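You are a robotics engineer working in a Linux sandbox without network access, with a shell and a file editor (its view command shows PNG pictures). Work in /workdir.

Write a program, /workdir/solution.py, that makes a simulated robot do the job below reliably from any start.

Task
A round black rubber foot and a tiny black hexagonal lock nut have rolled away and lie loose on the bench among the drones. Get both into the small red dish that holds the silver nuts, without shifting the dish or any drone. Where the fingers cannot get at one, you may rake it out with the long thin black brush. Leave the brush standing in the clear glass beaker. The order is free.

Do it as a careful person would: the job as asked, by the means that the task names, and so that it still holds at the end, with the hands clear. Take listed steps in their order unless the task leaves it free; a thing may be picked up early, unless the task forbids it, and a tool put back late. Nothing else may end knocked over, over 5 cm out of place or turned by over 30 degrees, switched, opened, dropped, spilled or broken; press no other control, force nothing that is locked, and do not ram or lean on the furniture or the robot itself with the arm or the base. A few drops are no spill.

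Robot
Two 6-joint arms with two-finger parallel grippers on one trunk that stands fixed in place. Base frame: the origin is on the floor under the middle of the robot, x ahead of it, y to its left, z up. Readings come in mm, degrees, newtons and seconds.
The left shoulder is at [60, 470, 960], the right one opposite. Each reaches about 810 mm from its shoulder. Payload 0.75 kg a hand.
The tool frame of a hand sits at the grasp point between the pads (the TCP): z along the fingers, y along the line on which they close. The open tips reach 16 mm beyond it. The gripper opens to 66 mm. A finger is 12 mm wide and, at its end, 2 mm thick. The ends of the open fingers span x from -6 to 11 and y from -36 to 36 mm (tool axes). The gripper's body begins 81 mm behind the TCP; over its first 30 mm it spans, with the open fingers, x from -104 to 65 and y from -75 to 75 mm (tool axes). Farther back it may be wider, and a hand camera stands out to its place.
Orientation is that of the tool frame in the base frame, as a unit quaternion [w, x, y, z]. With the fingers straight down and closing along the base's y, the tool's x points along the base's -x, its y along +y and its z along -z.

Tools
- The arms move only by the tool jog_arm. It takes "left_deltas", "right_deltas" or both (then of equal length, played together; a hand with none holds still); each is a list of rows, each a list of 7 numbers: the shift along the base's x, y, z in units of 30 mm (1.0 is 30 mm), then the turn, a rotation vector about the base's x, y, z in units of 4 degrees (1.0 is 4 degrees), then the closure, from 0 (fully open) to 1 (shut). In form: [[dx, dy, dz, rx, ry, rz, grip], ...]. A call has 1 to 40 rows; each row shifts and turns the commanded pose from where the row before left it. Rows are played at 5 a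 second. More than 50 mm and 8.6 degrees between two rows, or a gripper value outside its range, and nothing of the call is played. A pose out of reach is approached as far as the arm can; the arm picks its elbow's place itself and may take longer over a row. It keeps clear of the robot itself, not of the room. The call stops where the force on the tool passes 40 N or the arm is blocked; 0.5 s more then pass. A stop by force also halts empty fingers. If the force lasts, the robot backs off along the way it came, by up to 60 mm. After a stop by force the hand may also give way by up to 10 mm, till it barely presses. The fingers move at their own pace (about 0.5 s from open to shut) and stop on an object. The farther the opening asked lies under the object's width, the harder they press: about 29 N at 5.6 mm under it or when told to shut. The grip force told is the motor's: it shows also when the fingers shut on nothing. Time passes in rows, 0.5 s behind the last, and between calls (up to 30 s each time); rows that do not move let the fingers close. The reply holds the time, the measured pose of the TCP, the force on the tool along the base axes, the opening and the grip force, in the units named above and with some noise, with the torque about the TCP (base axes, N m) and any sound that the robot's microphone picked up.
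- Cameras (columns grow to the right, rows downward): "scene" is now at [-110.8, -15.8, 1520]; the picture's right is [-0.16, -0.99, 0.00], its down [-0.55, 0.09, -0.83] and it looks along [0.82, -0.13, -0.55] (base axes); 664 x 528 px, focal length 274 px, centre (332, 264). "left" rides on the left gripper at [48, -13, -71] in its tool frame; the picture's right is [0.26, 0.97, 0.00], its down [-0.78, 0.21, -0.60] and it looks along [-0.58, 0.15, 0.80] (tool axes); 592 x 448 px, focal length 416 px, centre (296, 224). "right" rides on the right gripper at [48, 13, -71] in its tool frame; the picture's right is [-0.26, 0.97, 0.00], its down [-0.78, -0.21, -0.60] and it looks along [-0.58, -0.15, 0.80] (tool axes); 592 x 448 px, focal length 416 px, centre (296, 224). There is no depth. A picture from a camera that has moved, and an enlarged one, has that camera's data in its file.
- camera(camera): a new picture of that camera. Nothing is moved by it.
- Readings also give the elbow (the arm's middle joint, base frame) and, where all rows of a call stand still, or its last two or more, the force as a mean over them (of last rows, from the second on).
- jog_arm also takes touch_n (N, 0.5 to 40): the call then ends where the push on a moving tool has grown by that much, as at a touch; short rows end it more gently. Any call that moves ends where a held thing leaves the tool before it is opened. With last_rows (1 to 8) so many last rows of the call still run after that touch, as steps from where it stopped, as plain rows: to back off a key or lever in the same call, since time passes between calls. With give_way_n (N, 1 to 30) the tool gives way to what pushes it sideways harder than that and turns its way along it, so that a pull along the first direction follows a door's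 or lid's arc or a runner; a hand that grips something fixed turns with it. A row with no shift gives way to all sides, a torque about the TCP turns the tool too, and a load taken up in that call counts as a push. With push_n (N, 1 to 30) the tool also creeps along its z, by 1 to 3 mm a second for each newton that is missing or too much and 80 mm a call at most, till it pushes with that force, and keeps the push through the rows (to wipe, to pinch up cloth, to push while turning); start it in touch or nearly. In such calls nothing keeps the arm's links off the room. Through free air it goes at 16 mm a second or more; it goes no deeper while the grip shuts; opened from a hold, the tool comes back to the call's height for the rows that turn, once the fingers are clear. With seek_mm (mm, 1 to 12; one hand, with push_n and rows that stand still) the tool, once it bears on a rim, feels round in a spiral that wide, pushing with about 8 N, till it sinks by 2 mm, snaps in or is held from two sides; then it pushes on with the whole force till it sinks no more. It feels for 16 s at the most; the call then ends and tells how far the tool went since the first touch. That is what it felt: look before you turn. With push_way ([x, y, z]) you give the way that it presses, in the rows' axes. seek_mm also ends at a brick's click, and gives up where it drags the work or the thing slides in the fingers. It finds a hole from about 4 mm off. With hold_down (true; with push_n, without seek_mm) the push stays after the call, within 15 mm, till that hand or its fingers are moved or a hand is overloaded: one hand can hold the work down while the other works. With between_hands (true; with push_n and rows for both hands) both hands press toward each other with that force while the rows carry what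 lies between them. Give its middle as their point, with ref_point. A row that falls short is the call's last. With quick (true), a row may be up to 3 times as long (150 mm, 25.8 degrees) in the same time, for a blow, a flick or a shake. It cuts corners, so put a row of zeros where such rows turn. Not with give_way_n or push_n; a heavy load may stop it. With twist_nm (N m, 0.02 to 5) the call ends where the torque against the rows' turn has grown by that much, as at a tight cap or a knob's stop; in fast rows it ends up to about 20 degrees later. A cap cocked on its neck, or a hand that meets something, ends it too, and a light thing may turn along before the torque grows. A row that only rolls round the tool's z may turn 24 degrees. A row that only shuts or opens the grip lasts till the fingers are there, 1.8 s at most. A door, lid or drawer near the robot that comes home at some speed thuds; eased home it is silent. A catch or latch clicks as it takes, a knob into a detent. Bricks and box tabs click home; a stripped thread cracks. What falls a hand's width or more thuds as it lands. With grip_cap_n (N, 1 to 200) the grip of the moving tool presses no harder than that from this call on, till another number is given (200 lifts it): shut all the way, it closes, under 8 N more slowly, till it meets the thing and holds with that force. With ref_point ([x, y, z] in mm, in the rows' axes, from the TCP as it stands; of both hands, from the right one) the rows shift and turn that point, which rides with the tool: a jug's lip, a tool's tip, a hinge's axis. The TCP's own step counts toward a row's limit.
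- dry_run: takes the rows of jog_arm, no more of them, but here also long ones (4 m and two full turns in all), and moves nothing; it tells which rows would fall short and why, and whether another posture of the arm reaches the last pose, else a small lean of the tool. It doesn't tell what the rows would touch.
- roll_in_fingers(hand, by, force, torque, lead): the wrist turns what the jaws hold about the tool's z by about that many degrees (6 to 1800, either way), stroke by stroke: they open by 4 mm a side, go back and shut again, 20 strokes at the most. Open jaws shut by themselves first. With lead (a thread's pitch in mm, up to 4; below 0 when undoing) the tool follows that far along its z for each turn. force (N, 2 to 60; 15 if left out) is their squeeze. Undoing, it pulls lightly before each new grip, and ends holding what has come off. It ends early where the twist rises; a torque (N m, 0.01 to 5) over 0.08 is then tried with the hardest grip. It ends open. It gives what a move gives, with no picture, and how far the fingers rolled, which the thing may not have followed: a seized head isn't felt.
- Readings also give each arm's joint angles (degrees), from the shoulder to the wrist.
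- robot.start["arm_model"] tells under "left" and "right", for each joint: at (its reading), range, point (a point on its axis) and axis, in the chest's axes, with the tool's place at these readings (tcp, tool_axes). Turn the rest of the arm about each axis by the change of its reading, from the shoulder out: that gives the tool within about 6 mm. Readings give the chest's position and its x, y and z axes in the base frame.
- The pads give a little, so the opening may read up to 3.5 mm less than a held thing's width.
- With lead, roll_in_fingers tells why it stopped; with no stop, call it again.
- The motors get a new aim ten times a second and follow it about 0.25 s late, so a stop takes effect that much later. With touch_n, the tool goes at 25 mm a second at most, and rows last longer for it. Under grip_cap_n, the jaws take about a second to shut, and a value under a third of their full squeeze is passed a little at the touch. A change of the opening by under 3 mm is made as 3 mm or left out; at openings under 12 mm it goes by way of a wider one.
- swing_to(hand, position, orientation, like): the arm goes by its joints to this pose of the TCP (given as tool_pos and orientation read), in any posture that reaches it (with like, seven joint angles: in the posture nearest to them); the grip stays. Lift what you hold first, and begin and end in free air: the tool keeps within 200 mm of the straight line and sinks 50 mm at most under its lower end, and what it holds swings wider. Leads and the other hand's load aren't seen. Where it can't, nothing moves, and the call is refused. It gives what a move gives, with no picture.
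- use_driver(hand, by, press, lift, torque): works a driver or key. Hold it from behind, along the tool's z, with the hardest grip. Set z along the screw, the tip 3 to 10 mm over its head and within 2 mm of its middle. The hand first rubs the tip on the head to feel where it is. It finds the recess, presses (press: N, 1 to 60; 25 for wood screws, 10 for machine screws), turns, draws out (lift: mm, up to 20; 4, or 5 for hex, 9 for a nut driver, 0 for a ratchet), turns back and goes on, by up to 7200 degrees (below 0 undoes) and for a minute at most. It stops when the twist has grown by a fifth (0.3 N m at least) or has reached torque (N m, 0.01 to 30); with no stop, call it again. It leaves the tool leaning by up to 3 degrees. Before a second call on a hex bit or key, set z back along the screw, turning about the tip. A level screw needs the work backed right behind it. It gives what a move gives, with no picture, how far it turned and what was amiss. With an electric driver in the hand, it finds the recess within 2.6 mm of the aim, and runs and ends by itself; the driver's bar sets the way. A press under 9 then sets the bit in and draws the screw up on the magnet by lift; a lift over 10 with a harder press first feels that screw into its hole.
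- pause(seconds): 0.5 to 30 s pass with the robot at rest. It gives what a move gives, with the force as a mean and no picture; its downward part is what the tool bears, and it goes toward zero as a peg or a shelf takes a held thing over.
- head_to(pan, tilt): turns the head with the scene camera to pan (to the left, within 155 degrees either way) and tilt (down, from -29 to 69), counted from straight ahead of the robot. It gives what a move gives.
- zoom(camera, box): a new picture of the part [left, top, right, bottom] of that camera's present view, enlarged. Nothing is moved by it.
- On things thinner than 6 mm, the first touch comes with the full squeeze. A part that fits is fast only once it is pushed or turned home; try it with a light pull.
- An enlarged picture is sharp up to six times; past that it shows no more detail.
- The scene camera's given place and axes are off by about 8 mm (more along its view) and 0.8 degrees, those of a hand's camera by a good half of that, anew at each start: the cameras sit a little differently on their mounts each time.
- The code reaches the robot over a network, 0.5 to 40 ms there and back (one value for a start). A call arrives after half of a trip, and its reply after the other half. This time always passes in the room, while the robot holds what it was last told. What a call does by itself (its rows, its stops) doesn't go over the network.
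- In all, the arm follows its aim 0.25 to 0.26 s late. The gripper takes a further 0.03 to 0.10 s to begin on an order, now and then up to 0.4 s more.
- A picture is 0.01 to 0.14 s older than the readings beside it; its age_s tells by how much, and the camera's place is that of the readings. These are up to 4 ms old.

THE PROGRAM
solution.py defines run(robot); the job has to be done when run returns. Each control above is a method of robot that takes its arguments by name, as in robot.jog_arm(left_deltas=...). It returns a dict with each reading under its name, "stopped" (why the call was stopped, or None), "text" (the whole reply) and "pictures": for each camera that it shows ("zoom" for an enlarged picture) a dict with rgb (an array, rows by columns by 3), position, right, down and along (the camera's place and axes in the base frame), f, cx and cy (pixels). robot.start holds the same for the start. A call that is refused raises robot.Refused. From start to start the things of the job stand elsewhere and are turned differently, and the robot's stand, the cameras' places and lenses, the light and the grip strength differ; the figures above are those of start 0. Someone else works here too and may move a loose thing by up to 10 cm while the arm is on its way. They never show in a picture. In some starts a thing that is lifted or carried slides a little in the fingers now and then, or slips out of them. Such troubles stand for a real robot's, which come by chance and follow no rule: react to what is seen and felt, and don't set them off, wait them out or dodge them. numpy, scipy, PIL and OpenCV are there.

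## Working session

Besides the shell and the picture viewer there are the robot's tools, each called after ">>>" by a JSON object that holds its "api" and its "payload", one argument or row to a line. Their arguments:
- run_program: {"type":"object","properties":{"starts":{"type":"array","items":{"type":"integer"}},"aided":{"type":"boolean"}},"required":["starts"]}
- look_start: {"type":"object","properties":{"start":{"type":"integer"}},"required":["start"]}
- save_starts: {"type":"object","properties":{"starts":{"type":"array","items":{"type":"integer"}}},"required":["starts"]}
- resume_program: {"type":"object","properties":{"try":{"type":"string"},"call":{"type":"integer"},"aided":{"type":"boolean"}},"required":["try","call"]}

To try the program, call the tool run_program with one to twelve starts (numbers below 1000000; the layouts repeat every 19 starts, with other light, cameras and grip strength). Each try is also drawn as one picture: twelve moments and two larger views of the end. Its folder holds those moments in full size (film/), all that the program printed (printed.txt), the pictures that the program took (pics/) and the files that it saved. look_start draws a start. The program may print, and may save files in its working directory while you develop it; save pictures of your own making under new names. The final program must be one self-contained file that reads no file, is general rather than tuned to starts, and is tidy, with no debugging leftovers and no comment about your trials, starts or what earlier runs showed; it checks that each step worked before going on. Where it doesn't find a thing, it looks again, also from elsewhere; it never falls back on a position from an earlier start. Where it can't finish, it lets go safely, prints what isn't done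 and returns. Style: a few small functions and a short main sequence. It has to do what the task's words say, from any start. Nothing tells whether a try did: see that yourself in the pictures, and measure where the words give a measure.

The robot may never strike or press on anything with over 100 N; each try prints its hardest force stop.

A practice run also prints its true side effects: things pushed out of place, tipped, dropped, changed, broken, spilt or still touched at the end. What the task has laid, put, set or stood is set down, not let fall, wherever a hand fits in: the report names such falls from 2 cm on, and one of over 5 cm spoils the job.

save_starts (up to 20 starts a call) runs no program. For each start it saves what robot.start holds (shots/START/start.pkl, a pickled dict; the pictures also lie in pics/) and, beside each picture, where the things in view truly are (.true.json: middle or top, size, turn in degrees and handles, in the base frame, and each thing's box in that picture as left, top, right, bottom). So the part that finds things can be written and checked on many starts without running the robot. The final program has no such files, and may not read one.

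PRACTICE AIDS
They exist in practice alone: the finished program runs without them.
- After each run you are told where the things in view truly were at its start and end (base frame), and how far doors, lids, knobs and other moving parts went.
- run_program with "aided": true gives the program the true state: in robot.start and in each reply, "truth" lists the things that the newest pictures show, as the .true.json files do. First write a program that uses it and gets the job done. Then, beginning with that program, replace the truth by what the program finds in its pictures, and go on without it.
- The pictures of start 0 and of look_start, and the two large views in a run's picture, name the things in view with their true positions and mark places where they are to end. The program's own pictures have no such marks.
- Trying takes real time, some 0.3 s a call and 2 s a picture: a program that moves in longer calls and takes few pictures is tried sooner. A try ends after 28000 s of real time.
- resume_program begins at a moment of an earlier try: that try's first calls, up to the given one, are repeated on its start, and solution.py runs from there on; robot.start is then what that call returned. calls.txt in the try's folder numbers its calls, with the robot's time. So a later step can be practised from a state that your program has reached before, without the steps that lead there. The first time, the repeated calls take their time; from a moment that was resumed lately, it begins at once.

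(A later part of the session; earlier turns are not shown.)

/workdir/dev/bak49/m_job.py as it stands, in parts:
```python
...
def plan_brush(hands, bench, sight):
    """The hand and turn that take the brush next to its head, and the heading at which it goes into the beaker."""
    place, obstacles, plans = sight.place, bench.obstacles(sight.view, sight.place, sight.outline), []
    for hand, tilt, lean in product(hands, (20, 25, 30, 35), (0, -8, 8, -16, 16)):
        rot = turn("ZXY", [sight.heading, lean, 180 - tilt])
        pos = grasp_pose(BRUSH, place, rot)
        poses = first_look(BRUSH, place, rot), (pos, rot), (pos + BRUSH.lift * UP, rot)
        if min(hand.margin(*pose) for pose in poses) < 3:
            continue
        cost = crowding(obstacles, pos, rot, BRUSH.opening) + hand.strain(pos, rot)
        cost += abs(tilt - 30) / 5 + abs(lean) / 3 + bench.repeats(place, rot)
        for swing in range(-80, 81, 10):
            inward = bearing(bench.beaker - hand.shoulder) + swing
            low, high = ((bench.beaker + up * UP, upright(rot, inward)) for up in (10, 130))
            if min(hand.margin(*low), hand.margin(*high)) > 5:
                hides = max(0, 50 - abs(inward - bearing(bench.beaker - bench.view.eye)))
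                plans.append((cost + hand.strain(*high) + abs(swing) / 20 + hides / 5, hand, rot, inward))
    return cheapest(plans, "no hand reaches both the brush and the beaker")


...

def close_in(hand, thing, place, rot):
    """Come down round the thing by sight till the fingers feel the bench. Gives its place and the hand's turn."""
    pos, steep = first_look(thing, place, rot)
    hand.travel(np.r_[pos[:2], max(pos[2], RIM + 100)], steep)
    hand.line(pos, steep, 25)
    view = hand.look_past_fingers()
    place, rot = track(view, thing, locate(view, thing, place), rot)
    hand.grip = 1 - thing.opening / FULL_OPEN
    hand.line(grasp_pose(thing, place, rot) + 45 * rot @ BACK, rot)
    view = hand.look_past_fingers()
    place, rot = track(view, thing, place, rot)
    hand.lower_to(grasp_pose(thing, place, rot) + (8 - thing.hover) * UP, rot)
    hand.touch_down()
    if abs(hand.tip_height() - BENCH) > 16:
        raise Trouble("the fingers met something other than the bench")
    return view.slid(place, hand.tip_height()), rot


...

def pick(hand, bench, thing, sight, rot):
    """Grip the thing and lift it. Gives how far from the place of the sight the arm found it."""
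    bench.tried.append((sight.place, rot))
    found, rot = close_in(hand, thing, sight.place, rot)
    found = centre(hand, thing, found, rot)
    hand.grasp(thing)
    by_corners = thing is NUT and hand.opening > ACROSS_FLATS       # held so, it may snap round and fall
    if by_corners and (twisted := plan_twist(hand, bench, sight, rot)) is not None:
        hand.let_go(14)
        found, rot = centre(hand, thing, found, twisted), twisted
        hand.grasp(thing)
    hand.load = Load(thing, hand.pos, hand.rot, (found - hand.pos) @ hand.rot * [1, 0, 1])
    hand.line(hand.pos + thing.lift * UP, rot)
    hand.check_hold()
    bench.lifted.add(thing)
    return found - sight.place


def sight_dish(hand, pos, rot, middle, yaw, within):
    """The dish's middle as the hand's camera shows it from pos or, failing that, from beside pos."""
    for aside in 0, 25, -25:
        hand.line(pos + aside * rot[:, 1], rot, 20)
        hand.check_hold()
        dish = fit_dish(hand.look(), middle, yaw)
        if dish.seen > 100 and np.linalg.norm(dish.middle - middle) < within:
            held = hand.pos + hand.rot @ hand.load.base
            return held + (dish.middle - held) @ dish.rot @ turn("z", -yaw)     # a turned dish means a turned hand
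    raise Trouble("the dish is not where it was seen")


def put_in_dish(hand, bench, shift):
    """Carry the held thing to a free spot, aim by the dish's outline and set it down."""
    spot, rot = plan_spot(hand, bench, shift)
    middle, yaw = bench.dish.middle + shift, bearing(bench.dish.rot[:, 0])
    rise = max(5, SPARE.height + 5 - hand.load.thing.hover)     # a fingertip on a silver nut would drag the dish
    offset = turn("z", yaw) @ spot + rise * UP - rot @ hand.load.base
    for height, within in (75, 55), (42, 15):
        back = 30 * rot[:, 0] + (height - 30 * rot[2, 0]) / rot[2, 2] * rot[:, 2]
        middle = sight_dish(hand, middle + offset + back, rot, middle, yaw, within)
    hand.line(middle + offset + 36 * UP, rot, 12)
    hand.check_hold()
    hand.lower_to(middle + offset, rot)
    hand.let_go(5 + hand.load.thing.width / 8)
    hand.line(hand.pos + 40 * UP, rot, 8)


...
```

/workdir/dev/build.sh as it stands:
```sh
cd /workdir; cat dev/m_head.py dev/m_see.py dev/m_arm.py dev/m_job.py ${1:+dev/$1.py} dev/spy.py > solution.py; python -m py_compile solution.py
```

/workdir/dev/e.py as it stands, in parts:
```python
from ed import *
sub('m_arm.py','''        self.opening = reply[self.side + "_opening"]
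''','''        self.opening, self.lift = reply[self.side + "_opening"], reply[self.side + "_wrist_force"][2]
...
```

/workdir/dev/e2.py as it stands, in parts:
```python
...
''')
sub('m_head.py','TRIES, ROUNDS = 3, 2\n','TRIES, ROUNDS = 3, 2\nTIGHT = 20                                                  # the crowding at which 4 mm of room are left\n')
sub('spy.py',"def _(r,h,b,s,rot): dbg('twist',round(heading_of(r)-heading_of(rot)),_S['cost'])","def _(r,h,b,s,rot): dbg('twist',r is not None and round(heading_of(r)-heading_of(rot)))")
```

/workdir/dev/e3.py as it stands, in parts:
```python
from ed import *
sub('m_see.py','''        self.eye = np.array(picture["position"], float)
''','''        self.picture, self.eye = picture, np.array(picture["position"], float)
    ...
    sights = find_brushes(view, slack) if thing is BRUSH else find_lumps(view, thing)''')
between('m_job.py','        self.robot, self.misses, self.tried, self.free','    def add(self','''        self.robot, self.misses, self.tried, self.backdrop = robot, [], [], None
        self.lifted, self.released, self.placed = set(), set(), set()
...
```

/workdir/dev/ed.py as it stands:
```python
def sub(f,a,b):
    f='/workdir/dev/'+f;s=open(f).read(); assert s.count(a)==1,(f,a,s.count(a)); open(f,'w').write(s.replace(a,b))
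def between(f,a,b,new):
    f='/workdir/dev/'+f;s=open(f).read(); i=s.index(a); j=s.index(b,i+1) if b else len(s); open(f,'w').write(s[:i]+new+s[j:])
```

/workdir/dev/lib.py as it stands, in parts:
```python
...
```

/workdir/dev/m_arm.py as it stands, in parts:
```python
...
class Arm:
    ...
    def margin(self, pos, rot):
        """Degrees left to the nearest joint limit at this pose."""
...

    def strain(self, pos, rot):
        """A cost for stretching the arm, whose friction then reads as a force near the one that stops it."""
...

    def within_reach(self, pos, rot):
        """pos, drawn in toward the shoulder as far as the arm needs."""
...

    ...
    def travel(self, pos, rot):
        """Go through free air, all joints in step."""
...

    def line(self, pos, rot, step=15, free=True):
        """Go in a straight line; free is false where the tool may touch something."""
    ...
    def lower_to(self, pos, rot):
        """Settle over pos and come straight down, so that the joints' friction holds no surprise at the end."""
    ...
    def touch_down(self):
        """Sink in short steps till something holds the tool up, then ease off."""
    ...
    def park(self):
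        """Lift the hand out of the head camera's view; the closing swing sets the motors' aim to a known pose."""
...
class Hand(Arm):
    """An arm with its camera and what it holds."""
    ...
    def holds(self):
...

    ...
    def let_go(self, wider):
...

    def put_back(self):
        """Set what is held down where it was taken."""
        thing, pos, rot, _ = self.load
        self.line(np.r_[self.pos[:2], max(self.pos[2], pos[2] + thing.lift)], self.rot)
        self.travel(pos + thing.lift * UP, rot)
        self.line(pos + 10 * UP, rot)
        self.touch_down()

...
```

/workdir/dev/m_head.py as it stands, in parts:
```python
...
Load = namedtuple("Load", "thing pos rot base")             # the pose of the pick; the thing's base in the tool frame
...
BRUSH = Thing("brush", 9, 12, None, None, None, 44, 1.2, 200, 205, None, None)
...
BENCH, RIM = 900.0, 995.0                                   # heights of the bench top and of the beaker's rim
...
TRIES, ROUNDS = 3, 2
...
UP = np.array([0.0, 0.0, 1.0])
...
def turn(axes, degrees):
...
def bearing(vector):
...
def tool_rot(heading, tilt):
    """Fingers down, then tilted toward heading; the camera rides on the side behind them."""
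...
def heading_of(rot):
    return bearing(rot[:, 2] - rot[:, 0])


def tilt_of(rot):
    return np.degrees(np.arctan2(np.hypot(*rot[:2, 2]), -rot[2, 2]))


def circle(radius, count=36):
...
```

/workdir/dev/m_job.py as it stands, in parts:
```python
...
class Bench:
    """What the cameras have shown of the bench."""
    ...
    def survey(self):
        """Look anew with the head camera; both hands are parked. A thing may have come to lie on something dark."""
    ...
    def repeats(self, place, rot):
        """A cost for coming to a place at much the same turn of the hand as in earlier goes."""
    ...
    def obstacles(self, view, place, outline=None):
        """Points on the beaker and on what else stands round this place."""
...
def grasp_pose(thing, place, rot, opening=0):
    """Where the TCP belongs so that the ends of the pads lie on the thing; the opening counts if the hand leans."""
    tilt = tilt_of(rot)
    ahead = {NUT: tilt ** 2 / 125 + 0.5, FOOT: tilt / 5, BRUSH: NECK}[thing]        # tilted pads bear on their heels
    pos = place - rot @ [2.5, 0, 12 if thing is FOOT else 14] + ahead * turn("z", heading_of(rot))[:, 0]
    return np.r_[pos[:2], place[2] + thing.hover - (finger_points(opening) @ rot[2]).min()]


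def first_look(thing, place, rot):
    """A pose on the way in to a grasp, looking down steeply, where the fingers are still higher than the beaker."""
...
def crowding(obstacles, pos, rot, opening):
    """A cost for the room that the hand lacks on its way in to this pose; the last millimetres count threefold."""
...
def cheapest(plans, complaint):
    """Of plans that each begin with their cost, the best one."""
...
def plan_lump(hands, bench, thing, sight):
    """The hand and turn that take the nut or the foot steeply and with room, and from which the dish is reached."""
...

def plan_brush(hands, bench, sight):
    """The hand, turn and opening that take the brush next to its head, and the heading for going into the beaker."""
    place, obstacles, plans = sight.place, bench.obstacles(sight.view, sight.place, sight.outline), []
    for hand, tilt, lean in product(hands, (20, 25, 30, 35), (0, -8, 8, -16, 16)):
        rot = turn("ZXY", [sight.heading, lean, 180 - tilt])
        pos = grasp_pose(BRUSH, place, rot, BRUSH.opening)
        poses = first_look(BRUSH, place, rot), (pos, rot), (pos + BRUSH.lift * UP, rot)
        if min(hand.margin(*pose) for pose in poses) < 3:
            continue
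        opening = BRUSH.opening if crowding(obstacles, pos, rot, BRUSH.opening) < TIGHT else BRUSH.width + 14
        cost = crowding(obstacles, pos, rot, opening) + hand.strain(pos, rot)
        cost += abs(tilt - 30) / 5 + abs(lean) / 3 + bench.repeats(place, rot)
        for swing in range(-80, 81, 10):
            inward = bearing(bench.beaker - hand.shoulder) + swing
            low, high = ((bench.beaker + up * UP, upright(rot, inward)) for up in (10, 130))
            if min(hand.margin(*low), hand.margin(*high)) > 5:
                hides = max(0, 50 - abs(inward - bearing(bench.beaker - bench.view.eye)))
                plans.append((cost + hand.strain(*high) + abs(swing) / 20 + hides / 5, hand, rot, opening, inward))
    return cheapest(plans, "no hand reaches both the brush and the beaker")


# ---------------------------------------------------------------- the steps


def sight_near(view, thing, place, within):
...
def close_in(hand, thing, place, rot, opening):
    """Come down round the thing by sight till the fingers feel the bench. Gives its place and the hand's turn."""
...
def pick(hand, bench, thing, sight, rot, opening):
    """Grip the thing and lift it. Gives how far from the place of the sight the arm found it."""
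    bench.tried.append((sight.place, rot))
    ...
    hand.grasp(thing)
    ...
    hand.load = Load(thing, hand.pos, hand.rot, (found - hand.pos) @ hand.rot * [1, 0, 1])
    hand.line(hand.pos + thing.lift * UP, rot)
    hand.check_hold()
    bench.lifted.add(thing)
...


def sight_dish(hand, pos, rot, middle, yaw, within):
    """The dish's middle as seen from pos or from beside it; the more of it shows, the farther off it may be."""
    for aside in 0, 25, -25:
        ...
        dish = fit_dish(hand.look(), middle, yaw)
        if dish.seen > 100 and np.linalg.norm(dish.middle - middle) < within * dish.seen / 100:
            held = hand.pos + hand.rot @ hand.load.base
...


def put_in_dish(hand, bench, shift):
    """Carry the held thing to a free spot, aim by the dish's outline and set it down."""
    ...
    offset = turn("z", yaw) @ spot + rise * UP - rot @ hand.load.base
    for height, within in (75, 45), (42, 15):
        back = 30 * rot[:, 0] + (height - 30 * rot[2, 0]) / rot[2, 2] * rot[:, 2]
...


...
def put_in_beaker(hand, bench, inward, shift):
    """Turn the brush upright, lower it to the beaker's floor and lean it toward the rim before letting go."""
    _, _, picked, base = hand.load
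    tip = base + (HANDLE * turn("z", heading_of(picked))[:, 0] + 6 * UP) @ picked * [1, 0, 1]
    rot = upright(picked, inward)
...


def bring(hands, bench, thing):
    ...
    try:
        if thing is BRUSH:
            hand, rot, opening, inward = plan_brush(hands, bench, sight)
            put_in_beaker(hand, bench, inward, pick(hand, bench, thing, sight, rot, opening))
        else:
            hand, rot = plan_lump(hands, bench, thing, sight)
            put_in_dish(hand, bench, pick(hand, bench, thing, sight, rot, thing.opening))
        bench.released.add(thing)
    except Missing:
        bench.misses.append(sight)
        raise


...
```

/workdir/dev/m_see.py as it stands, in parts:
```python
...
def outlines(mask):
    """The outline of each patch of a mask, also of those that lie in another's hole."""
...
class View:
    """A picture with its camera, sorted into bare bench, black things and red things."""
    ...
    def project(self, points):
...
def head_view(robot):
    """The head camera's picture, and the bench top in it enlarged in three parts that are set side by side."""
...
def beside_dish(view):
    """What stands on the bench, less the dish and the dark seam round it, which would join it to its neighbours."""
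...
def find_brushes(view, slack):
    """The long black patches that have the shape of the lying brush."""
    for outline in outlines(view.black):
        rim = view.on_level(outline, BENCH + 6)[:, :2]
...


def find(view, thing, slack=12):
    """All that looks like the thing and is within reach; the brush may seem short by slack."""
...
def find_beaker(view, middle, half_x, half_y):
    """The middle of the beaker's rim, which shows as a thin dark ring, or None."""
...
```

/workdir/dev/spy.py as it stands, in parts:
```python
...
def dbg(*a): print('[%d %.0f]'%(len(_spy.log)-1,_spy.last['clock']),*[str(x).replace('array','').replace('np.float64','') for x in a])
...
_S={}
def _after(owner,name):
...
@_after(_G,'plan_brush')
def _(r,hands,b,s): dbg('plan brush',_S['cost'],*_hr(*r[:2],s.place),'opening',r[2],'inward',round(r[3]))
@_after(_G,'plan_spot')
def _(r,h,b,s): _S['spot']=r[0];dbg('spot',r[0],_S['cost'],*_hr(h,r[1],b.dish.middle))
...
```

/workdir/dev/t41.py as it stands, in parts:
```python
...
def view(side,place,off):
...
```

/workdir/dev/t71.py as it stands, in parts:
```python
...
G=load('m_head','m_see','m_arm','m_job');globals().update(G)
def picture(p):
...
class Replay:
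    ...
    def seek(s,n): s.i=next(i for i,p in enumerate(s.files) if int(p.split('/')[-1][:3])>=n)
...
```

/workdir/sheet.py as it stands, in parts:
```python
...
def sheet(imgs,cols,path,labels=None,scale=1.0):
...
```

View /tmp/a.png

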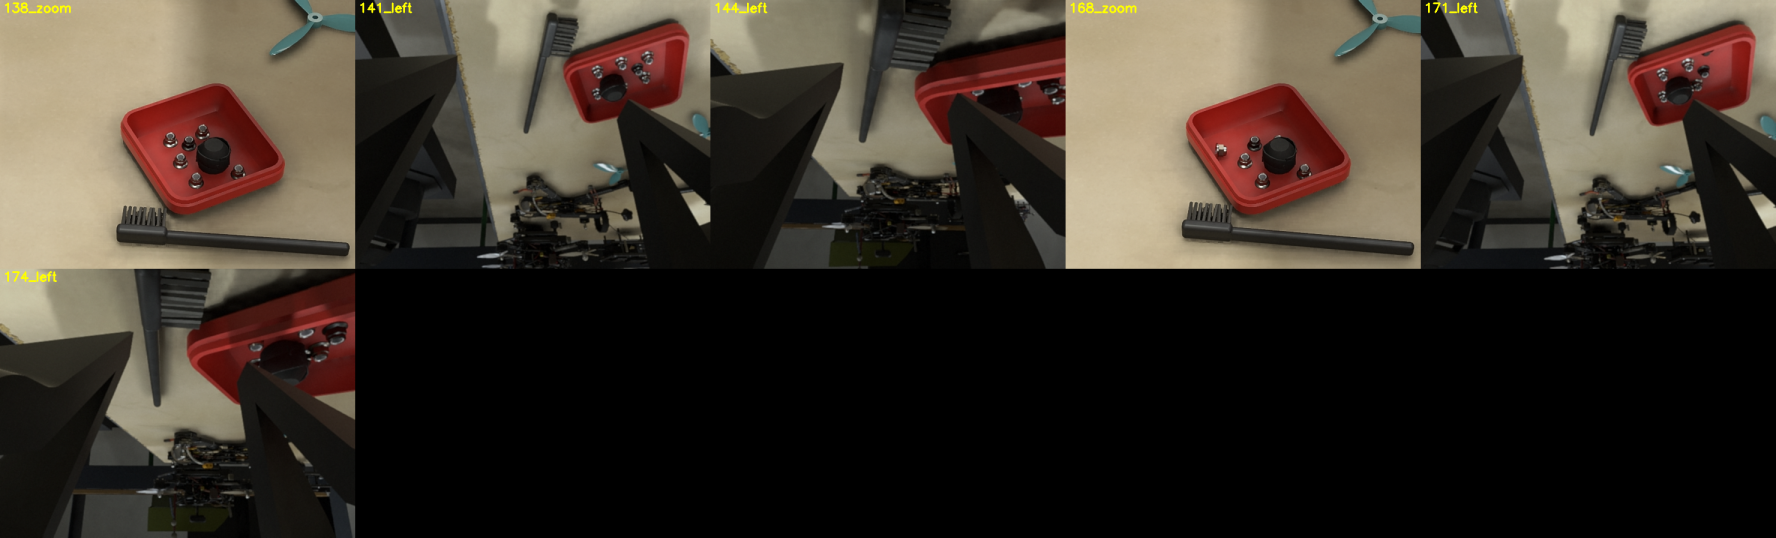

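```bash
cd /workdir/dev; cat > t94.py <<'EOF'
from t71 import *
import sys
sys.path.insert(0,'/workdir')
from sheet import sheet
ims=[];names=[];seen=set()
for d in sorted(glob.glob('/workdir/runs/0[34]*_start*')):
    run=d.split('/')[-1]
    if not(glob.glob(d+'/pics/007_scene.png') and glob.glob(d+'/pics/011_zoom.png')): continue
    if int(run[:3]) in (43,44,47,48): continue
    r=Replay(run);scenes=[int(p.split('/')[-1][:3]) for p in r.files[3:] if 'scene' in p]
    if len(scenes)<5: continue
    r.seek(7);_,v0=head_view(r);s0=find(v0,BRUSH)
    r.seek(scenes[-2]);_,v=head_view(r);s=find(v,BRUSH)
    if not s or not s0 or np.linalg.norm(s[0].place-s0[0].place)<5: continue
    s=s[0];b=Bench.__new__(Bench);b.placed=set();b.beaker=find_beaker(v,[500,150],230,400)
    ob=b.obstacles(v,s.place,s.outline);rot=tool_rot(s.heading,30)
    c=[round(crowding(ob,grasp_pose(BRUSH,s.place+a*turn('z',s.heading)[:,0],rot),rot,44)) for a in (0,25,50,75,95)]
    print(run,scenes[-2],(s.place-s0[0].place)[:2],round(s.heading),c,flush=True)
    if c[0]>8:
        u,w=v.project(s.place).astype(int);p=cv2.copyMakeBorder(v.rgb.clip(0,255).astype('uint8'),400,400,400,400,0)
        ims.append(p[w+400-260:w+400+140,u+400-230:u+400+300]);names.append(run)
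sheet(ims,4,'/tmp/a.png',names,0.8)
EOF
timeout 570 python t94.py
```

```text
030_start27 137 [-16.2 -48.3] -91 [21, 26, 26, 21, 24]
030_start33 123 [ -8.9 -56.5] -90 [0, 0, 0, 0, 0]
032_start40 213 [160.1 180.9] -2 [29, 24, 26, 28, 27]
033_start54 127 [-16.4  90. ] -90 [0, 0, 0, 0, 0]
034_start59 160 [63.  50.9] 5 [4, 15, 25, 24, 28]
034_start66 124 [55.  82.2] -98 [0, 0, 0, 0, 0]
035_start71 124 [ 46.4 -36.4] -103 [0, 25, 29, 31, 10]
042_start94 138 [-19.4 -60.1] -91 [0, 0, 0, 0, 0]
049_start128 125 [ 41.1 -88.9] -96 [29, 30, 13, 5, 0]
049_start133 133 [69.8 52.1] -100 [0, 0, 0, 0, 0]
```

View /tmp/a.png

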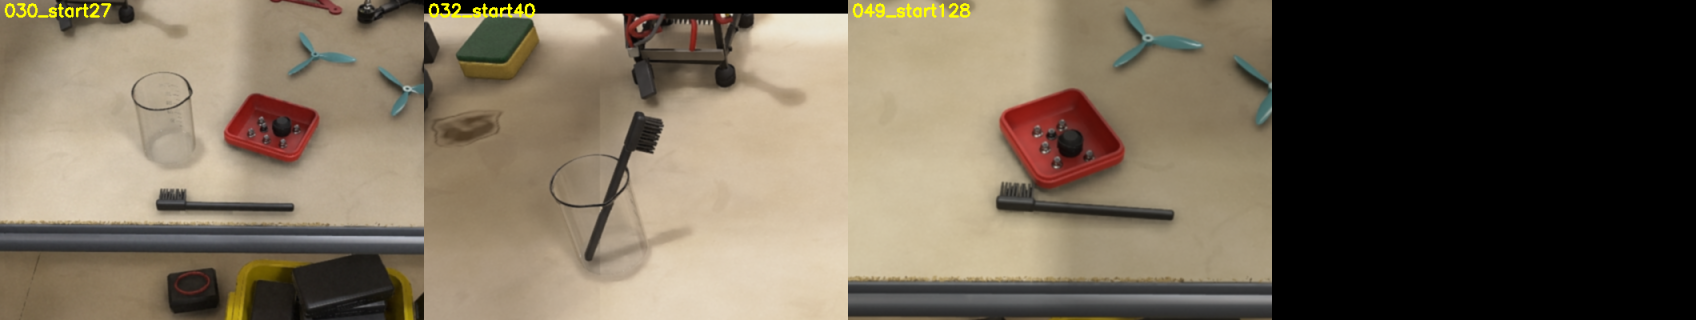

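```bash
cd /workdir/dev; cp bak49/m_job.py m_job.py; python - <<'EOF'
from ed import *
sub('m_head.py','return bearing(rot[:, 2] - rot[:, 0])','return bearing(np.cross(rot[:, 1], UP))')
sub('m_job.py','np.linalg.norm(dish.middle - middle) < within:','np.linalg.norm(dish.middle - middle) < within * dish.seen / 100:')
sub('m_job.py','''    """The dish's middle as the hand's camera shows it from pos or, failing that, from beside pos."""''',
'''    """The dish's middle as seen from pos or from beside it; the more of it shows, the farther off it may be."""''')
sub('m_job.py','(75, 55), (42, 15)','(75, 45), (42, 15)')
sub('m_head.py','''def tilt_of(rot):''','''def forward(rot):
    return turn("z", heading_of(rot))[:, 0]


def tilt_of(rot):''')
sub('m_job.py','ahead * turn("z", heading_of(rot))[:, 0]','ahead * forward(rot)')
sub('m_job.py','HANDLE * turn("z", heading_of(picked))[:, 0]','HANDLE * forward(picked)')
between('m_job.py','def plan_brush(','        for swing in range(-80','''def plan_brush(hands, bench, sight):
    """The hand and turn that take the brush, how much farther along it than its neck, and the heading at the beaker."""
    place, obstacles, plans = sight.place, bench.obstacles(sight.view, sight.place, sight.outline), []
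    grips = (0,) if BRUSH in bench.lifted else (0, 50, 75)
    for hand, tilt, lean, farther in product(hands, (20, 25, 30, 35), (0, -8, 8, -16, 16), grips):
        rot = turn("ZXY", [sight.heading, lean, 180 - tilt])
        pos = grasp_pose(BRUSH, place, rot) + farther * forward(rot)
        poses = first_look(BRUSH, place, rot), (pos, rot), (hand.within_reach(pos + BRUSH.lift * UP, rot), rot)
        if min(hand.margin(*pose) for pose in poses) < 3:
            continue
        cost = crowding(obstacles, pos, rot, BRUSH.opening) + hand.strain(pos, rot) + 17 * (farther > 0)
        cost += abs(tilt - 30) / 5 + abs(lean) / 3 + bench.repeats(place, rot)
''')
sub('m_job.py','hides / 5, hand, rot, inward))','hides / 5, hand, rot, farther, inward))')
sub('m_job.py','''

# ---------------------------------------------------------------- the steps''','''

def plan_aside(hand, bench, sight):
    """The shift of the held brush after which the fingers have most room all along it."""
    obstacles, (_, pos, rot, _) = bench.obstacles(sight.view, sight.place, sight.outline), hand.load
    grips = grasp_pose(BRUSH, sight.place, rot) + np.arange(-60, 111, 20)[:, None] * forward(rot)
    return min(circle(35, 12), key=lambda aside: hand.strain(pos + aside, rot)
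               + np.mean([crowding(obstacles, grip + aside, rot, BRUSH.opening) for grip in grips]))


# ---------------------------------------------------------------- the steps''')
sub('m_job.py','def close_in(hand, thing, place, rot):','def close_in(hand, thing, place, rot, farther):')
sub('m_job.py','''    hand.lower_to(grasp_pose(thing, place, rot) + (8 - thing.hover) * UP, rot)
''','''    if farther:
        place = place + farther * forward(rot)
        hand.line(hand.pos + farther * forward(rot), rot)
    hand.lower_to(grasp_pose(thing, place, rot) + (8 - thing.hover) * UP, rot)
''')
sub('m_job.py','def pick(hand, bench, thing, sight, rot):','def pick(hand, bench, thing, sight, rot, farther=0):')
sub('m_job.py','close_in(hand, thing, sight.place, rot)','close_in(hand, thing, sight.place, rot, farther)')
sub('m_job.py','    hand.line(hand.pos + thing.lift * UP, rot)\n','    hand.line(hand.within_reach(hand.pos + thing.lift * UP, rot), rot)\n')
between('m_job.py','''        if thing is BRUSH:
            hand, rot, inward''','        bench.released.add','''        if thing is BRUSH:
            hand, rot, farther, inward = plan_brush(hands, bench, sight)
            shift = pick(hand, bench, thing, sight, rot, farther)
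            if farther:                                     # its neck is hemmed in: lay it aside for the next go
                return hand.put_back(plan_aside(hand, bench, sight))
            put_in_beaker(hand, bench, inward, shift)
        else:
            hand, rot = plan_lump(hands, bench, thing, sight)
            put_in_dish(hand, bench, pick(hand, bench, thing, sight, rot))
''')
between('m_arm.py','    def put_back(self):',None,'''    def put_back(self, aside=0):
        """Set what is held down where it was taken, or aside from there, and let go."""
        thing, pos, rot, _ = self.load
        self.line(self.within_reach(np.r_[self.pos[:2], max(self.pos[2], pos[2] + thing.lift)], self.rot), self.rot)
        self.travel(self.within_reach(pos + aside + thing.lift * UP, rot), rot)
        self.line(pos + aside + 10 * UP, rot)
        self.touch_down()
        self.let_go(12)

    def withdraw(self):
        """Put back whatever is still held and park with open fingers. Tells whether the hand got there."""
        for attempt in range(TRIES + 1):
            try:
                if self.holds() and attempt < TRIES:
                    self.put_back()
                if self.grip == 1:
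                    self.let_go(12)
                if not self.parked:
                    above = np.r_[self.pos[:2] - 30 * self.rot[:2, 2], max(self.pos[2], RIM + 70)]
                    self.line(self.within_reach(above, self.rot), self.rot, 25)
                    self.grip = 0.0
                    self.park()
                return True
            except (Trouble, self.robot.Refused) as trouble:
                print("Trouble:", trouble)
        return False
''')
sub('spy.py',"'opening',r[2]","'farther',r[2]")
EOF
cat > t95.py <<'EOF'
from t71 import *
import sys,time
plans=[]
G['cheapest']=lambda p,c:(plans.__setitem__(slice(None),p),min(p,key=lambda q:q[0])[1:])[1]
def show(run,n):
    r=Replay(run);b=Bench(r);hands=[Hand(r,s) for s in('left','right')]
    if n>7: r.seek(n);b.survey()
    s=b.sights[BRUSH][0];t=time.process_time();h,rot,far,inw=plan_brush(hands,b,s)
    print(run,n,h.side,'tilt',round(tilt_of(rot)),'far',far,[round(min([p[0] for p in plans if p[3]==f],default=99),1) for f in (0,50,75)],round(time.process_time()-t,1),end=' ')
    h.load=Load(BRUSH,grasp_pose(BRUSH,s.place,rot)+far*forward(rot),rot,None);print(plan_aside(h,b,s),flush=True)
show('049_start128',125);show('030_start27',137);show('035_start71',124);show('049_start133',133)
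for k in range(100,122): show(f'04{5 if k<110 else 6}_start{k}',7)
for k in ('049_start126','036_start88','035_start69','033_start50'): show(k,7)
EOF
python t95.py
```

```text
049_start128 125 left tilt 38 far 75 [np.float64(33.6), np.float64(27.7), 23.3] 0.4 [-30.3  17.5   0. ]
030_start27 137 left tilt 29 far 0 [np.float64(6.4), np.float64(28.5), np.float64(23.4)] 0.5 [-17.5  30.3   0. ]
035_start71 124 left tilt 35 far 0 [2.0, np.float64(46.8), np.float64(30.3)] 0.4 [-30.3 -17.5   0. ]
049_start133 133 left tilt 30 far 0 [0.5, np.float64(20.0), 20.2] 0.5 [ 0. 35.  0.]
045_start100 7 left tilt 30 far 0 [1.0, 18.0, 18.0] 0.6 [30.3 17.5  0. ]
045_start101 7 left tilt 30 far 0 [1.0, np.float64(25.9), np.float64(23.3)] 0.6 [-17.5  30.3   0. ]
045_start102 7 left tilt 30 far 0 [1.0, 18.0, np.float64(18.6)] 0.5 [30.3 17.5  0. ]
045_start103 7 left tilt 34 far 0 [5.3, np.float64(33.7), np.float64(40.0)] 0.6 [-30.3  17.5   0. ]
045_start104 7 left tilt 30 far 0 [1.0, 18.0, 18.0] 0.6 [30.3 17.5  0. ]
045_start105 7 left tilt 30 far 0 [1.0, 18.0, 18.0] 0.6 [30.3 17.5  0. ]
045_start106 7 left tilt 35 far 0 [1.5, 18.5, 21.7] 0.4 [35.  0.  0.]
045_start107 7 left tilt 25 far 0 [np.float64(12.5), 22.2, 20.2] 0.6 [-17.5  30.3   0. ]
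045_start108 7 left tilt 30 far 0 [1.0, 18.0, 18.0] 0.6 [30.3 17.5  0. ]
045_start109 7 left tilt 30 far 0 [1.0, 18.0, 18.0] 0.6 [ -0. -35.   0.]
046_start110 7 left tilt 30 far 0 [1.0, 18.0, 18.0] 0.6 [35.  0.  0.]
046_start111 7 left tilt 30 far 0 [1.0, np.float64(22.5), np.float64(30.3)] 0.7 [-17.5  30.3   0. ]
046_start112 7 left tilt 25 far 0 [1.5, 18.0, 18.0] 0.7 [ -0. -35.   0.]
046_start113 7 left tilt 31 far 0 [3.2, 20.2, np.float64(20.0)] 0.8 [ 0. 35.  0.]
046_start114 7 left tilt 30 far 0 [0.5, 17.5, 17.5] 0.5 [35.  0.  0.]
046_start115 7 left tilt 30 far 0 [1.0, 18.5, 19.0] 0.4 [ 0. 35.  0.]
046_start116 7 left tilt 20 far 0 [2.5, 18.0, 18.0] 0.6 [-30.3 -17.5   0. ]
046_start117 7 left tilt 30 far 0 [1.0, 18.0, 18.0] 0.6 [-30.3 -17.5   0. ]
046_start118 7 left tilt 30 far 0 [1.0, 18.0, 18.0] 0.6 [30.3 17.5  0. ]
046_start119 7 left tilt 30 far 0 [1.0, 18.0, 18.0] 0.6 [30.3 17.5  0. ]
046_start120 7 left tilt 30 far 0 [1.0, np.float64(24.3), np.float64(22.8)] 0.6 [-17.5  30.3   0. ]
046_start121 7 left tilt 30 far 0 [1.0, 18.0, 18.5] 0.5 [30.3 17.5  0. ]
049_start126 7 left tilt 25 far 0 [np.float64(17.4), 22.2, 21.2] 0.5 [-17.5  30.3   0. ]
036_start88 7 left tilt 25 far 0 [np.float64(9.1), 21.2, 20.2] 0.6 [-17.5  30.3   0. ]
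035_start69 7 left tilt 25 far 0 [np.float64(16.6), 22.2, 21.2] 0.5 [-17.5  30.3   0. ]
033_start50 7 left tilt 25 far 0 [np.float64(19.4), 22.2, 21.2] 0.5 [-17.5  30.3   0. ]
```

```bash
cd /workdir/dev; python - <<'EOF'
from ed import *
between('m_job.py','def plan_aside(','''

# ---------------------------------------------------------------- the steps''','''def plan_aside(hand, bench, sight):
    """The shift of the held brush that gives the fingers room at its neck and keeps the rest of it clear."""
    obstacles, (_, pos, rot, _), plans = bench.obstacles(sight.view, sight.place, sight.outline), hand.load, []
    for aside in circle(35, 12):
        neck = grasp_pose(BRUSH, sight.place + aside, rot)
        costs = [crowding(obstacles, neck + along * forward(rot), rot, BRUSH.opening) for along in (0, -55, 55, 110)]
        plans.append((costs[0] + max(costs) + hand.strain(pos + aside, rot), aside))
    return cheapest(plans, "there is no room for the brush")[0]
''')
sub('m_job.py','17 * (farther > 0)','TIGHT * (farther > 0)')
sub('spy.py',"@_after(_G,'plan_spot')","@_after(_G,'plan_aside')\ndef _(r,*a): dbg('aside',r,_S['cost'])\n@_after(_G,'plan_spot')")
EOF
cd ..; sh dev/build.sh only
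```

```text
(no output)
```

>>> {"api": "resume_program", "payload": {
  "try": "049_start128",
  "call": 105,
  "aided": true
}}

```text
start 128: the program ran to its end; ended at 267 s after 109 calls; force stops 0; side effects: nut dish tipped; spare nut tipped; spare nut tipped; spare nut tipped; spare nut tipped; spare nut tipped; picture: runs/052_start128/film.png
truly, at the start (base frame, mm): rubber foot middle [375.0, -159.0, 911.0], turned -148.0 degrees; nut dish middle [462.0, -17.0, 911.0], turned 26.0 degrees; lock nut middle [360.0, -313.0, 904.0], turned -70.0 degrees; flux brush middle [347.0, 52.0, 906.0], turned -90.0 degrees; lab beaker middle [419.0, 290.0, 947.0], turned 156.0 degrees; propeller nut middle [391.0, -275.0, 938.0], turned -90.0 degrees; long-range drone motor middle [391.0, -275.0, 920.0], turned to 0.0 degrees (shut 0.0, open 360.0); spare nut middle [435.0, -13.0, 906.0], turned 42.0 degrees; spare nut middle [455.0, -1.0, 906.0], turned 75.0 degrees; propeller middle [532.0, -241.0, 904.0], turned 157.0 degrees; long-range drone middle [485.0, -405.0, 945.0], turned -94.0 degrees; calibration key middle [605.0, 563.0, 945.0], slid to -0.0 (shut 0.0, open 2.0); propeller nut middle [590.0, -286.0, 938.0], turned -90.0 degrees; screw-on propeller middle [323.0, -525.0, 1000.0], turned -90.0 degrees; long-range drone motor middle [590.0, -286.0, 920.0], turned to 0.0 degrees (shut 0.0, open 360.0); cargo drone motor middle [329.0, -536.0, 987.0], turned to -0.0 degrees (shut 0.0, open 360.0)
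truly, at the end (base frame, mm): rubber foot middle [384.0, 217.0, 912.0], turned -169.0 degrees; nut dish middle [458.0, 248.0, 946.0], turned -50.0 degrees; lock nut middle [-386.0, 684.0, 4.0], turned 14.0 degrees; flux brush middle [443.0, 287.0, 971.0], turned 162.0 degrees; lab beaker middle [420.0, 290.0, 947.0], turned 158.0 degrees; cargo drone tracking ball middle [362.0, -609.0, 1109.0], turned 178.0 degrees; cargo drone tracking ball middle [361.0, -593.0, 1076.0], turned 178.0 degrees; screw-on propeller middle [323.0, -525.0, 1000.0], turned -90.0 degrees; cargo drone motor middle [329.0, -536.0, 987.0], turned to -0.0 degrees (shut 0.0, open 360.0); propeller nut middle [362.0, -518.0, 938.0], turned -90.0 degrees; long-range drone motor middle [362.0, -518.0, 920.0], turned to 0.0 degrees (shut 0.0, open 360.0); propeller nut middle [391.0, -275.0, 938.0], turned -90.0 degrees; long-range drone motor middle [391.0, -275.0, 920.0], turned to 0.0 degrees (shut 0.0, open 360.0); screw-on propeller middle [535.0, -532.0, 1000.0], turned -90.0 degrees; long-range drone middle [485.0, -405.0, 945.0], turned -94.0 degrees; spare nut middle [345.0, 260.0, 904.0], turned -121.0 degrees
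truly, parts that move: long-range drone motor turns from 0 (shut) to 360 (open) degrees: 0 at the start, 0 to 0 on the way, 0 at the end; calibration key slides from 0 (shut) to 2 (open) mm: -0 at the start, -0 to -0 on the way, -0 at the end; long-range drone motor turns from 0 (shut) to 360 (open) degrees: 0 at the start, 0 to 0 on the way, 0 at the end; cargo drone motor turns from 0 (shut) to 360 (open) degrees: -0 at the start, -0 to -0 on the way, -0 at the end; cargo drone motor turns from 0 (shut) to 360 (open) degrees: -0 at the start, -0 to -0 on the way, -0 at the end; long-range drone motor turns from 0 (shut) to 360 (open) degrees: 0 at the start, 0 to 0 on the way, 0 at the end; cargo drone motor turns from 0 (shut) to 360 (open) degrees: -0 at the start, -0 to -0 on the way, -0 at the end; scout drone motor turns from 0 (shut) to 360 (open) degrees: -0 at the start, -0 to -0 on the way, -0 at the end
```

```bash
cd /workdir; cut -c1-260 runs/052_start128/dev.txt
```

```text
[12 134] contents r(-9,-5) l(11,3) s(1,17) s(-21,15) s(24,14) s(-27,-17) s(21,-12)
[12 134] bench scene beaker [408. 285. 995.] dish (([450.9, -18.2]), 299) sights [[], [], [[372.0, 9.0]]] placed []
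[12 134] plan brush 26.3 left tilt 38 swing -40 elbow 94 farther 75 inward -28
[15 140] mount [ 44.  -15.3 -69.7]
[15 140] locate brush [23.7 -7.6  0. ] ('true', [385.0, -38.0, 906.0], 90, ([11.1, 39.2, -6. ]))
[15 140] track [0. 0. 0.] -2.2
[17 143] mount [ 44.  -15.3 -69.7]
[17 143] track [-6.2 -3.7  0. ] -0.8
[26 154] touch 904.3 [2.0, -1.5, 5.9] 
[31 160] centred 904.3 [ 1.1 -0.2 -0.5]
Trouble: the fingers missed the brush
[41 169] contents r(-10,-5) l(11,4) s(-21,15) s(1,17) s(25,13) s(-27,-17) s(22,-12)
[41 169] bench scene beaker [408. 285. 995.] dish (([450.9, -18.2]), 299) sights [[], [], [[378.0, 6.0]]] placed ['r', 'l']
[41 169] plan brush 29.9 left tilt 30 swing -37 elbow 79 farther 0 inward -48
[44 176] mount [ 44.  -15.3 -69.7]
[44 176] locate brush [25.3 -2.1  0. ] ('true', [393.0, -39.0, 906.0], 90, ([ 9.8, 42.8, -6. ]))
[44 176] track [0. 0. 0.] -3.5
[46 178] mount [ 44.4 -14.8 -69.4]
[46 178] track [  8.5 -10.5   0. ] -15.3
[52 186] touch 913.0 [-10.2, 11.0, 5.2] 
[57 191] centred 913.0 [ 1.2 -0.1 -0.9]
Trouble: the fingers missed the brush
[67 200] contents r(-1,-8) s(-19,-17) s(-17,20) s(36,-13) s(3,10)
[67 200] bench scene beaker [408. 285. 995.] dish (([439.3, -42.4]), 327) sights [[], [], []] placed ['r', 'l']
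[69 204] mount [ 44.  -15.3 -69.7]
[70 204] contents r(-1,-10) l(13,1) s(36,-14) s(-20,-17) s(-18,20) s(3,9) s(24,-5)
[70 204] bench left beaker [408. 285. 995.] dish (([439.3, -42.4]), 327) sights [[], [], [[408.0, 2.0]]] placed ['r', 'l']
[72 209] plan brush 34.7 left tilt 38 swing -33 elbow 88 farther 0 inward -28
[75 214] mount [ 44.  -15.3 -69.7]
[75 214] locate brush [-11.1  -9.2   0. ] ('true', [397.0, -42.0, 906.0], 90, ([-0.3, 35. , -6. ]))
[75 214] track [0. 0. 0.] -0.6
[77 217] mount [ 44.4 -15.3 -69.4]
[77 217] track [-6.6 -3.3  0. ] 0.2
[84 225] touch 904.7 [-4.6, 7.8, 4.5] 
[89 230] centred 904.7 [ 0.1  0.  -0.3]
[90 236] grasped brush 8.2 33.2
[91 240] lifted brush 8.2 base [26.2 -0.  10.5] shift [-19.8  -6.5   4.7]
[94 248] end [ 400.5  285.  1014.3] expected [ 408.   283.8 1021.6] ('brush-beaker', ([-37., -18., 167.]), [1031.0, 1196.0], 'tilt', 89, 'beaker', [419.0, 290.0, 947.0], 0)
[99 254] touch 1049.6 [-2.2, 1.0, 12.3] ('brush-beaker', ([-27., -24.,  88.]), [953.0, 1118.0], 'tilt', 91, 'beaker', [419.0, 291.0, 947.0], 0)
[100 257] letting go brush 8.2 ('brush-beaker', ([-12., -35.,  87.]), [952.0, 1116.0], 'tilt', 94, 'beaker', [420.0, 290.0, 947.0], 0)
[102 260] released ('brush-beaker', ([23., -3., 24.]), [894.0, 1048.0], 'tilt', 59, 'beaker', [420.0, 290.0, 947.0], 0)
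[109 267] bench scene beaker [409. 285. 995.] dish None sights [[], [[377.0, 213.0]], []] placed ['r', 'l', 'b']
All done.
```

```bash
cd /workdir/dev; cat > t96.py <<'EOF'
from t71 import *
import sys
sys.path.insert(0,'/workdir')
from sheet import sheet
ims=[];names=[]
for run in ('051_start128','052_start128'):
  for p in sorted(glob.glob(f'/workdir/runs/{run}/pics/*_left.png'))[1:]:
    v=View(picture(p));im=picture(p)['rgb'].copy();im[v.black]=im[v.black]//2+np.uint8([0,0,110])
    for s in find(v,BRUSH,45):
        a=v.project(s.place+6*UP).astype(int);b=v.project(s.place+6*UP+110*turn('z',s.heading)[:,0]).astype(int)
        cv2.line(im,tuple(a),tuple(b),(0,255,0),1);cv2.polylines(im,[s.outline],True,(255,255,0),1)
    ims.append(im);names.append(run[:3]+p[-13:-4])
sheet(ims,4,'/tmp/a.png',names,0.75)
EOF
python t96.py
```

```text
(no output)
```

View /tmp/a.png

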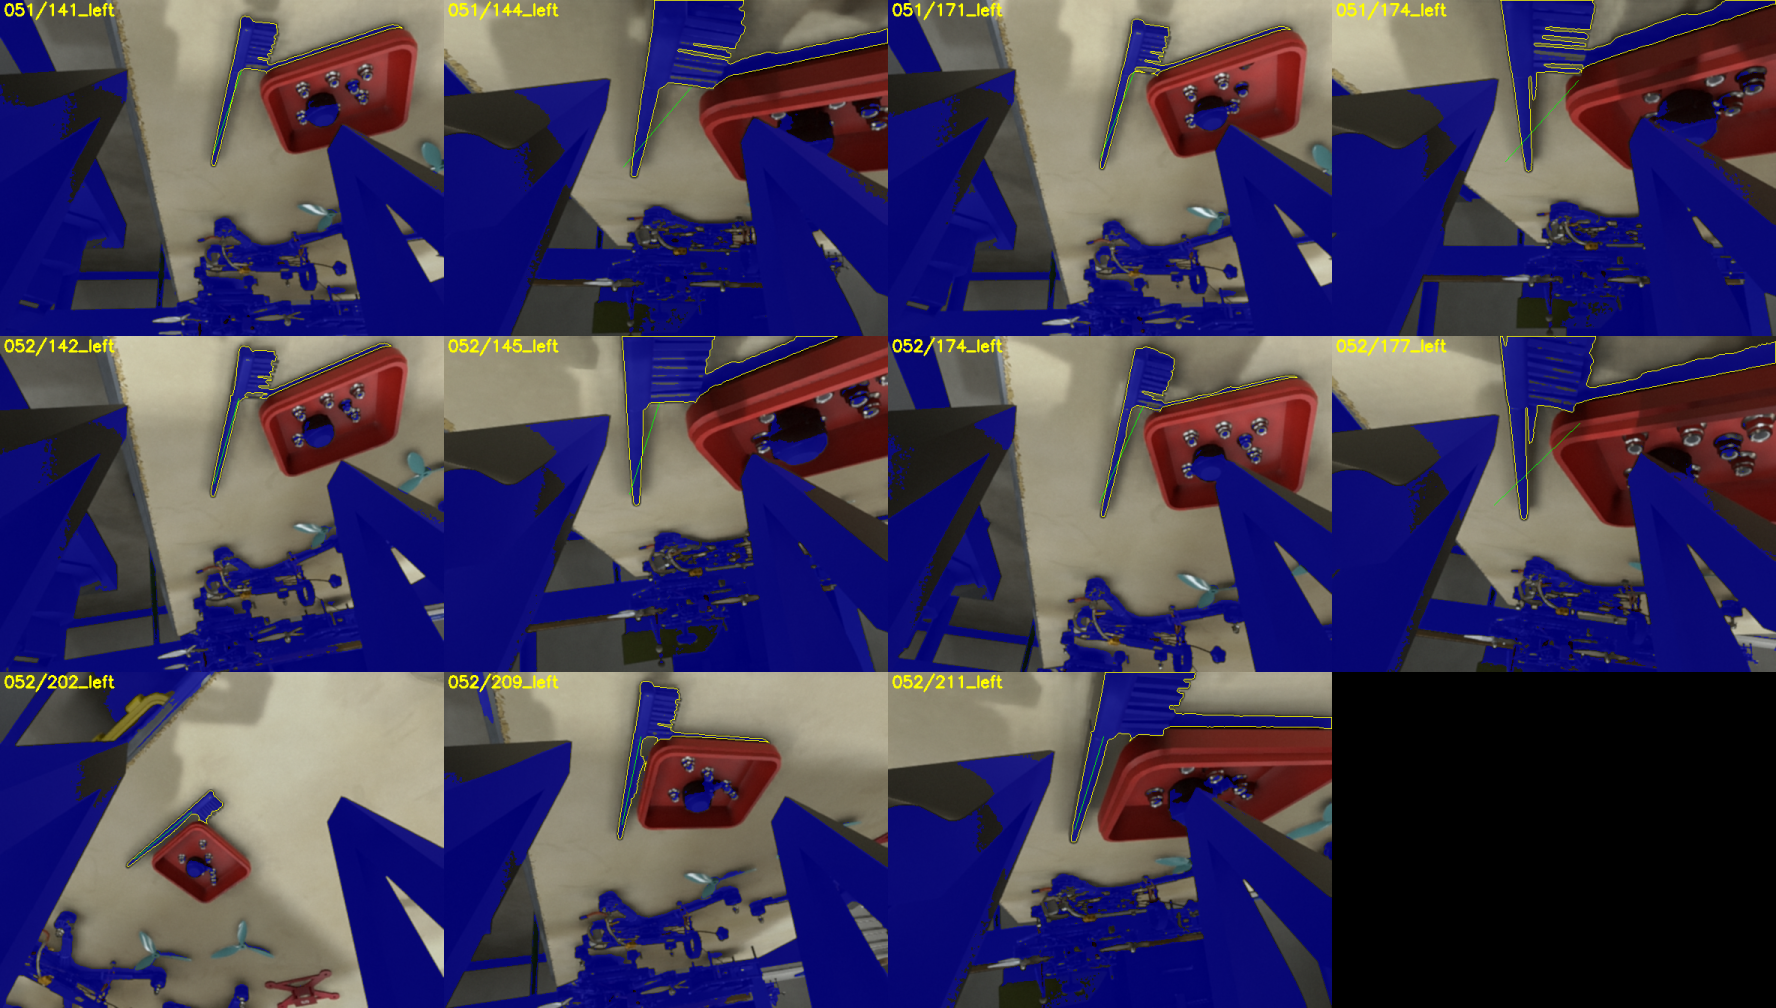

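View /workdir/runs/052_start128/film.png

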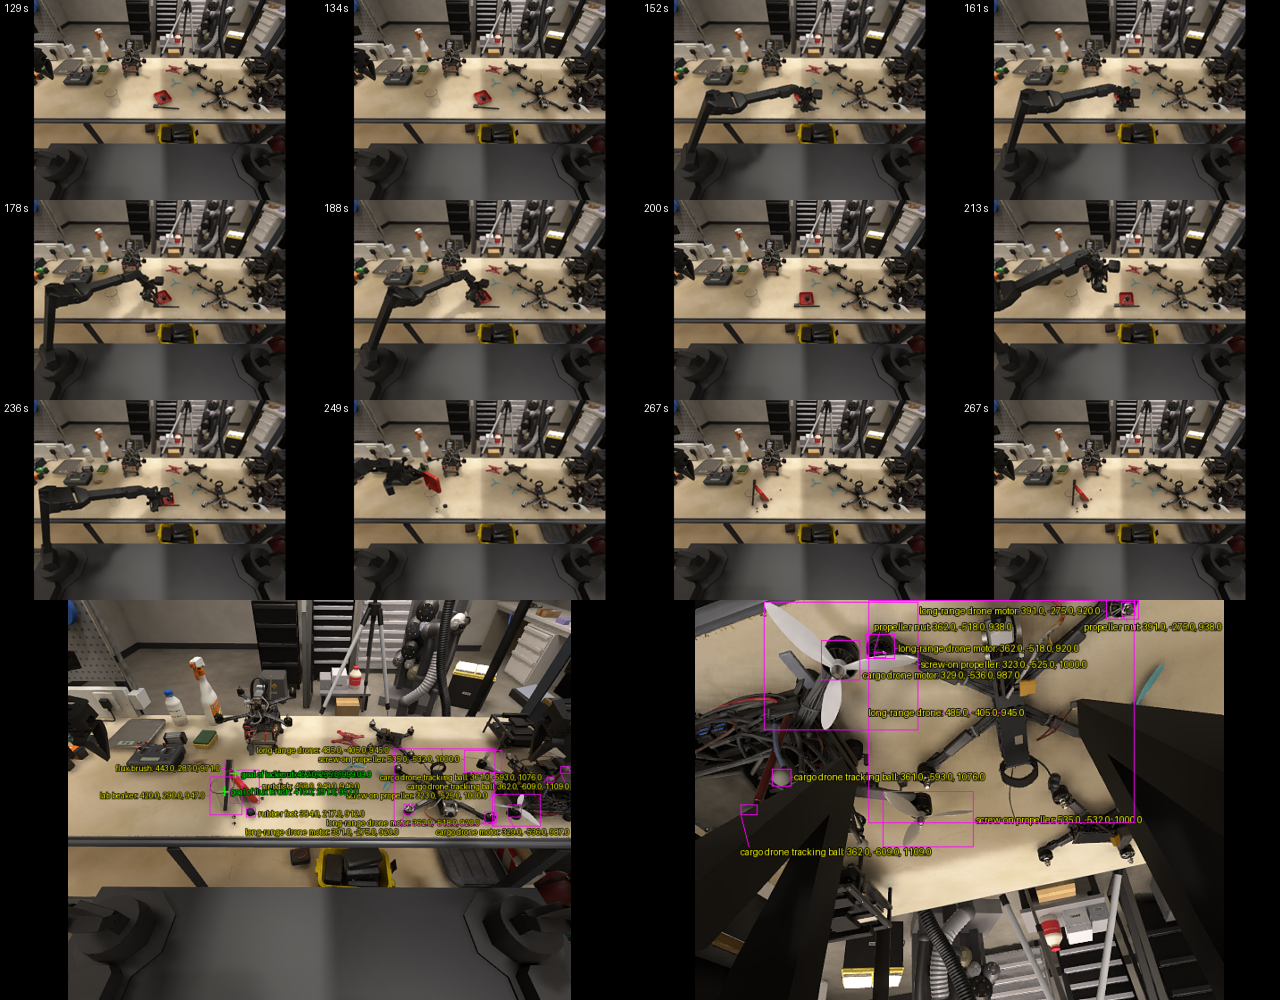

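```bash
cd /workdir/dev; cp m_see.py /tmp/m_see_old.py; python - <<'EOF'
from ed import *
sub('m_see.py','    for outline in outlines(view.black):','    for outline in outlines(view.black & beside_dish(view)):')
EOF
python t96.py
```

```text
(no output)
```

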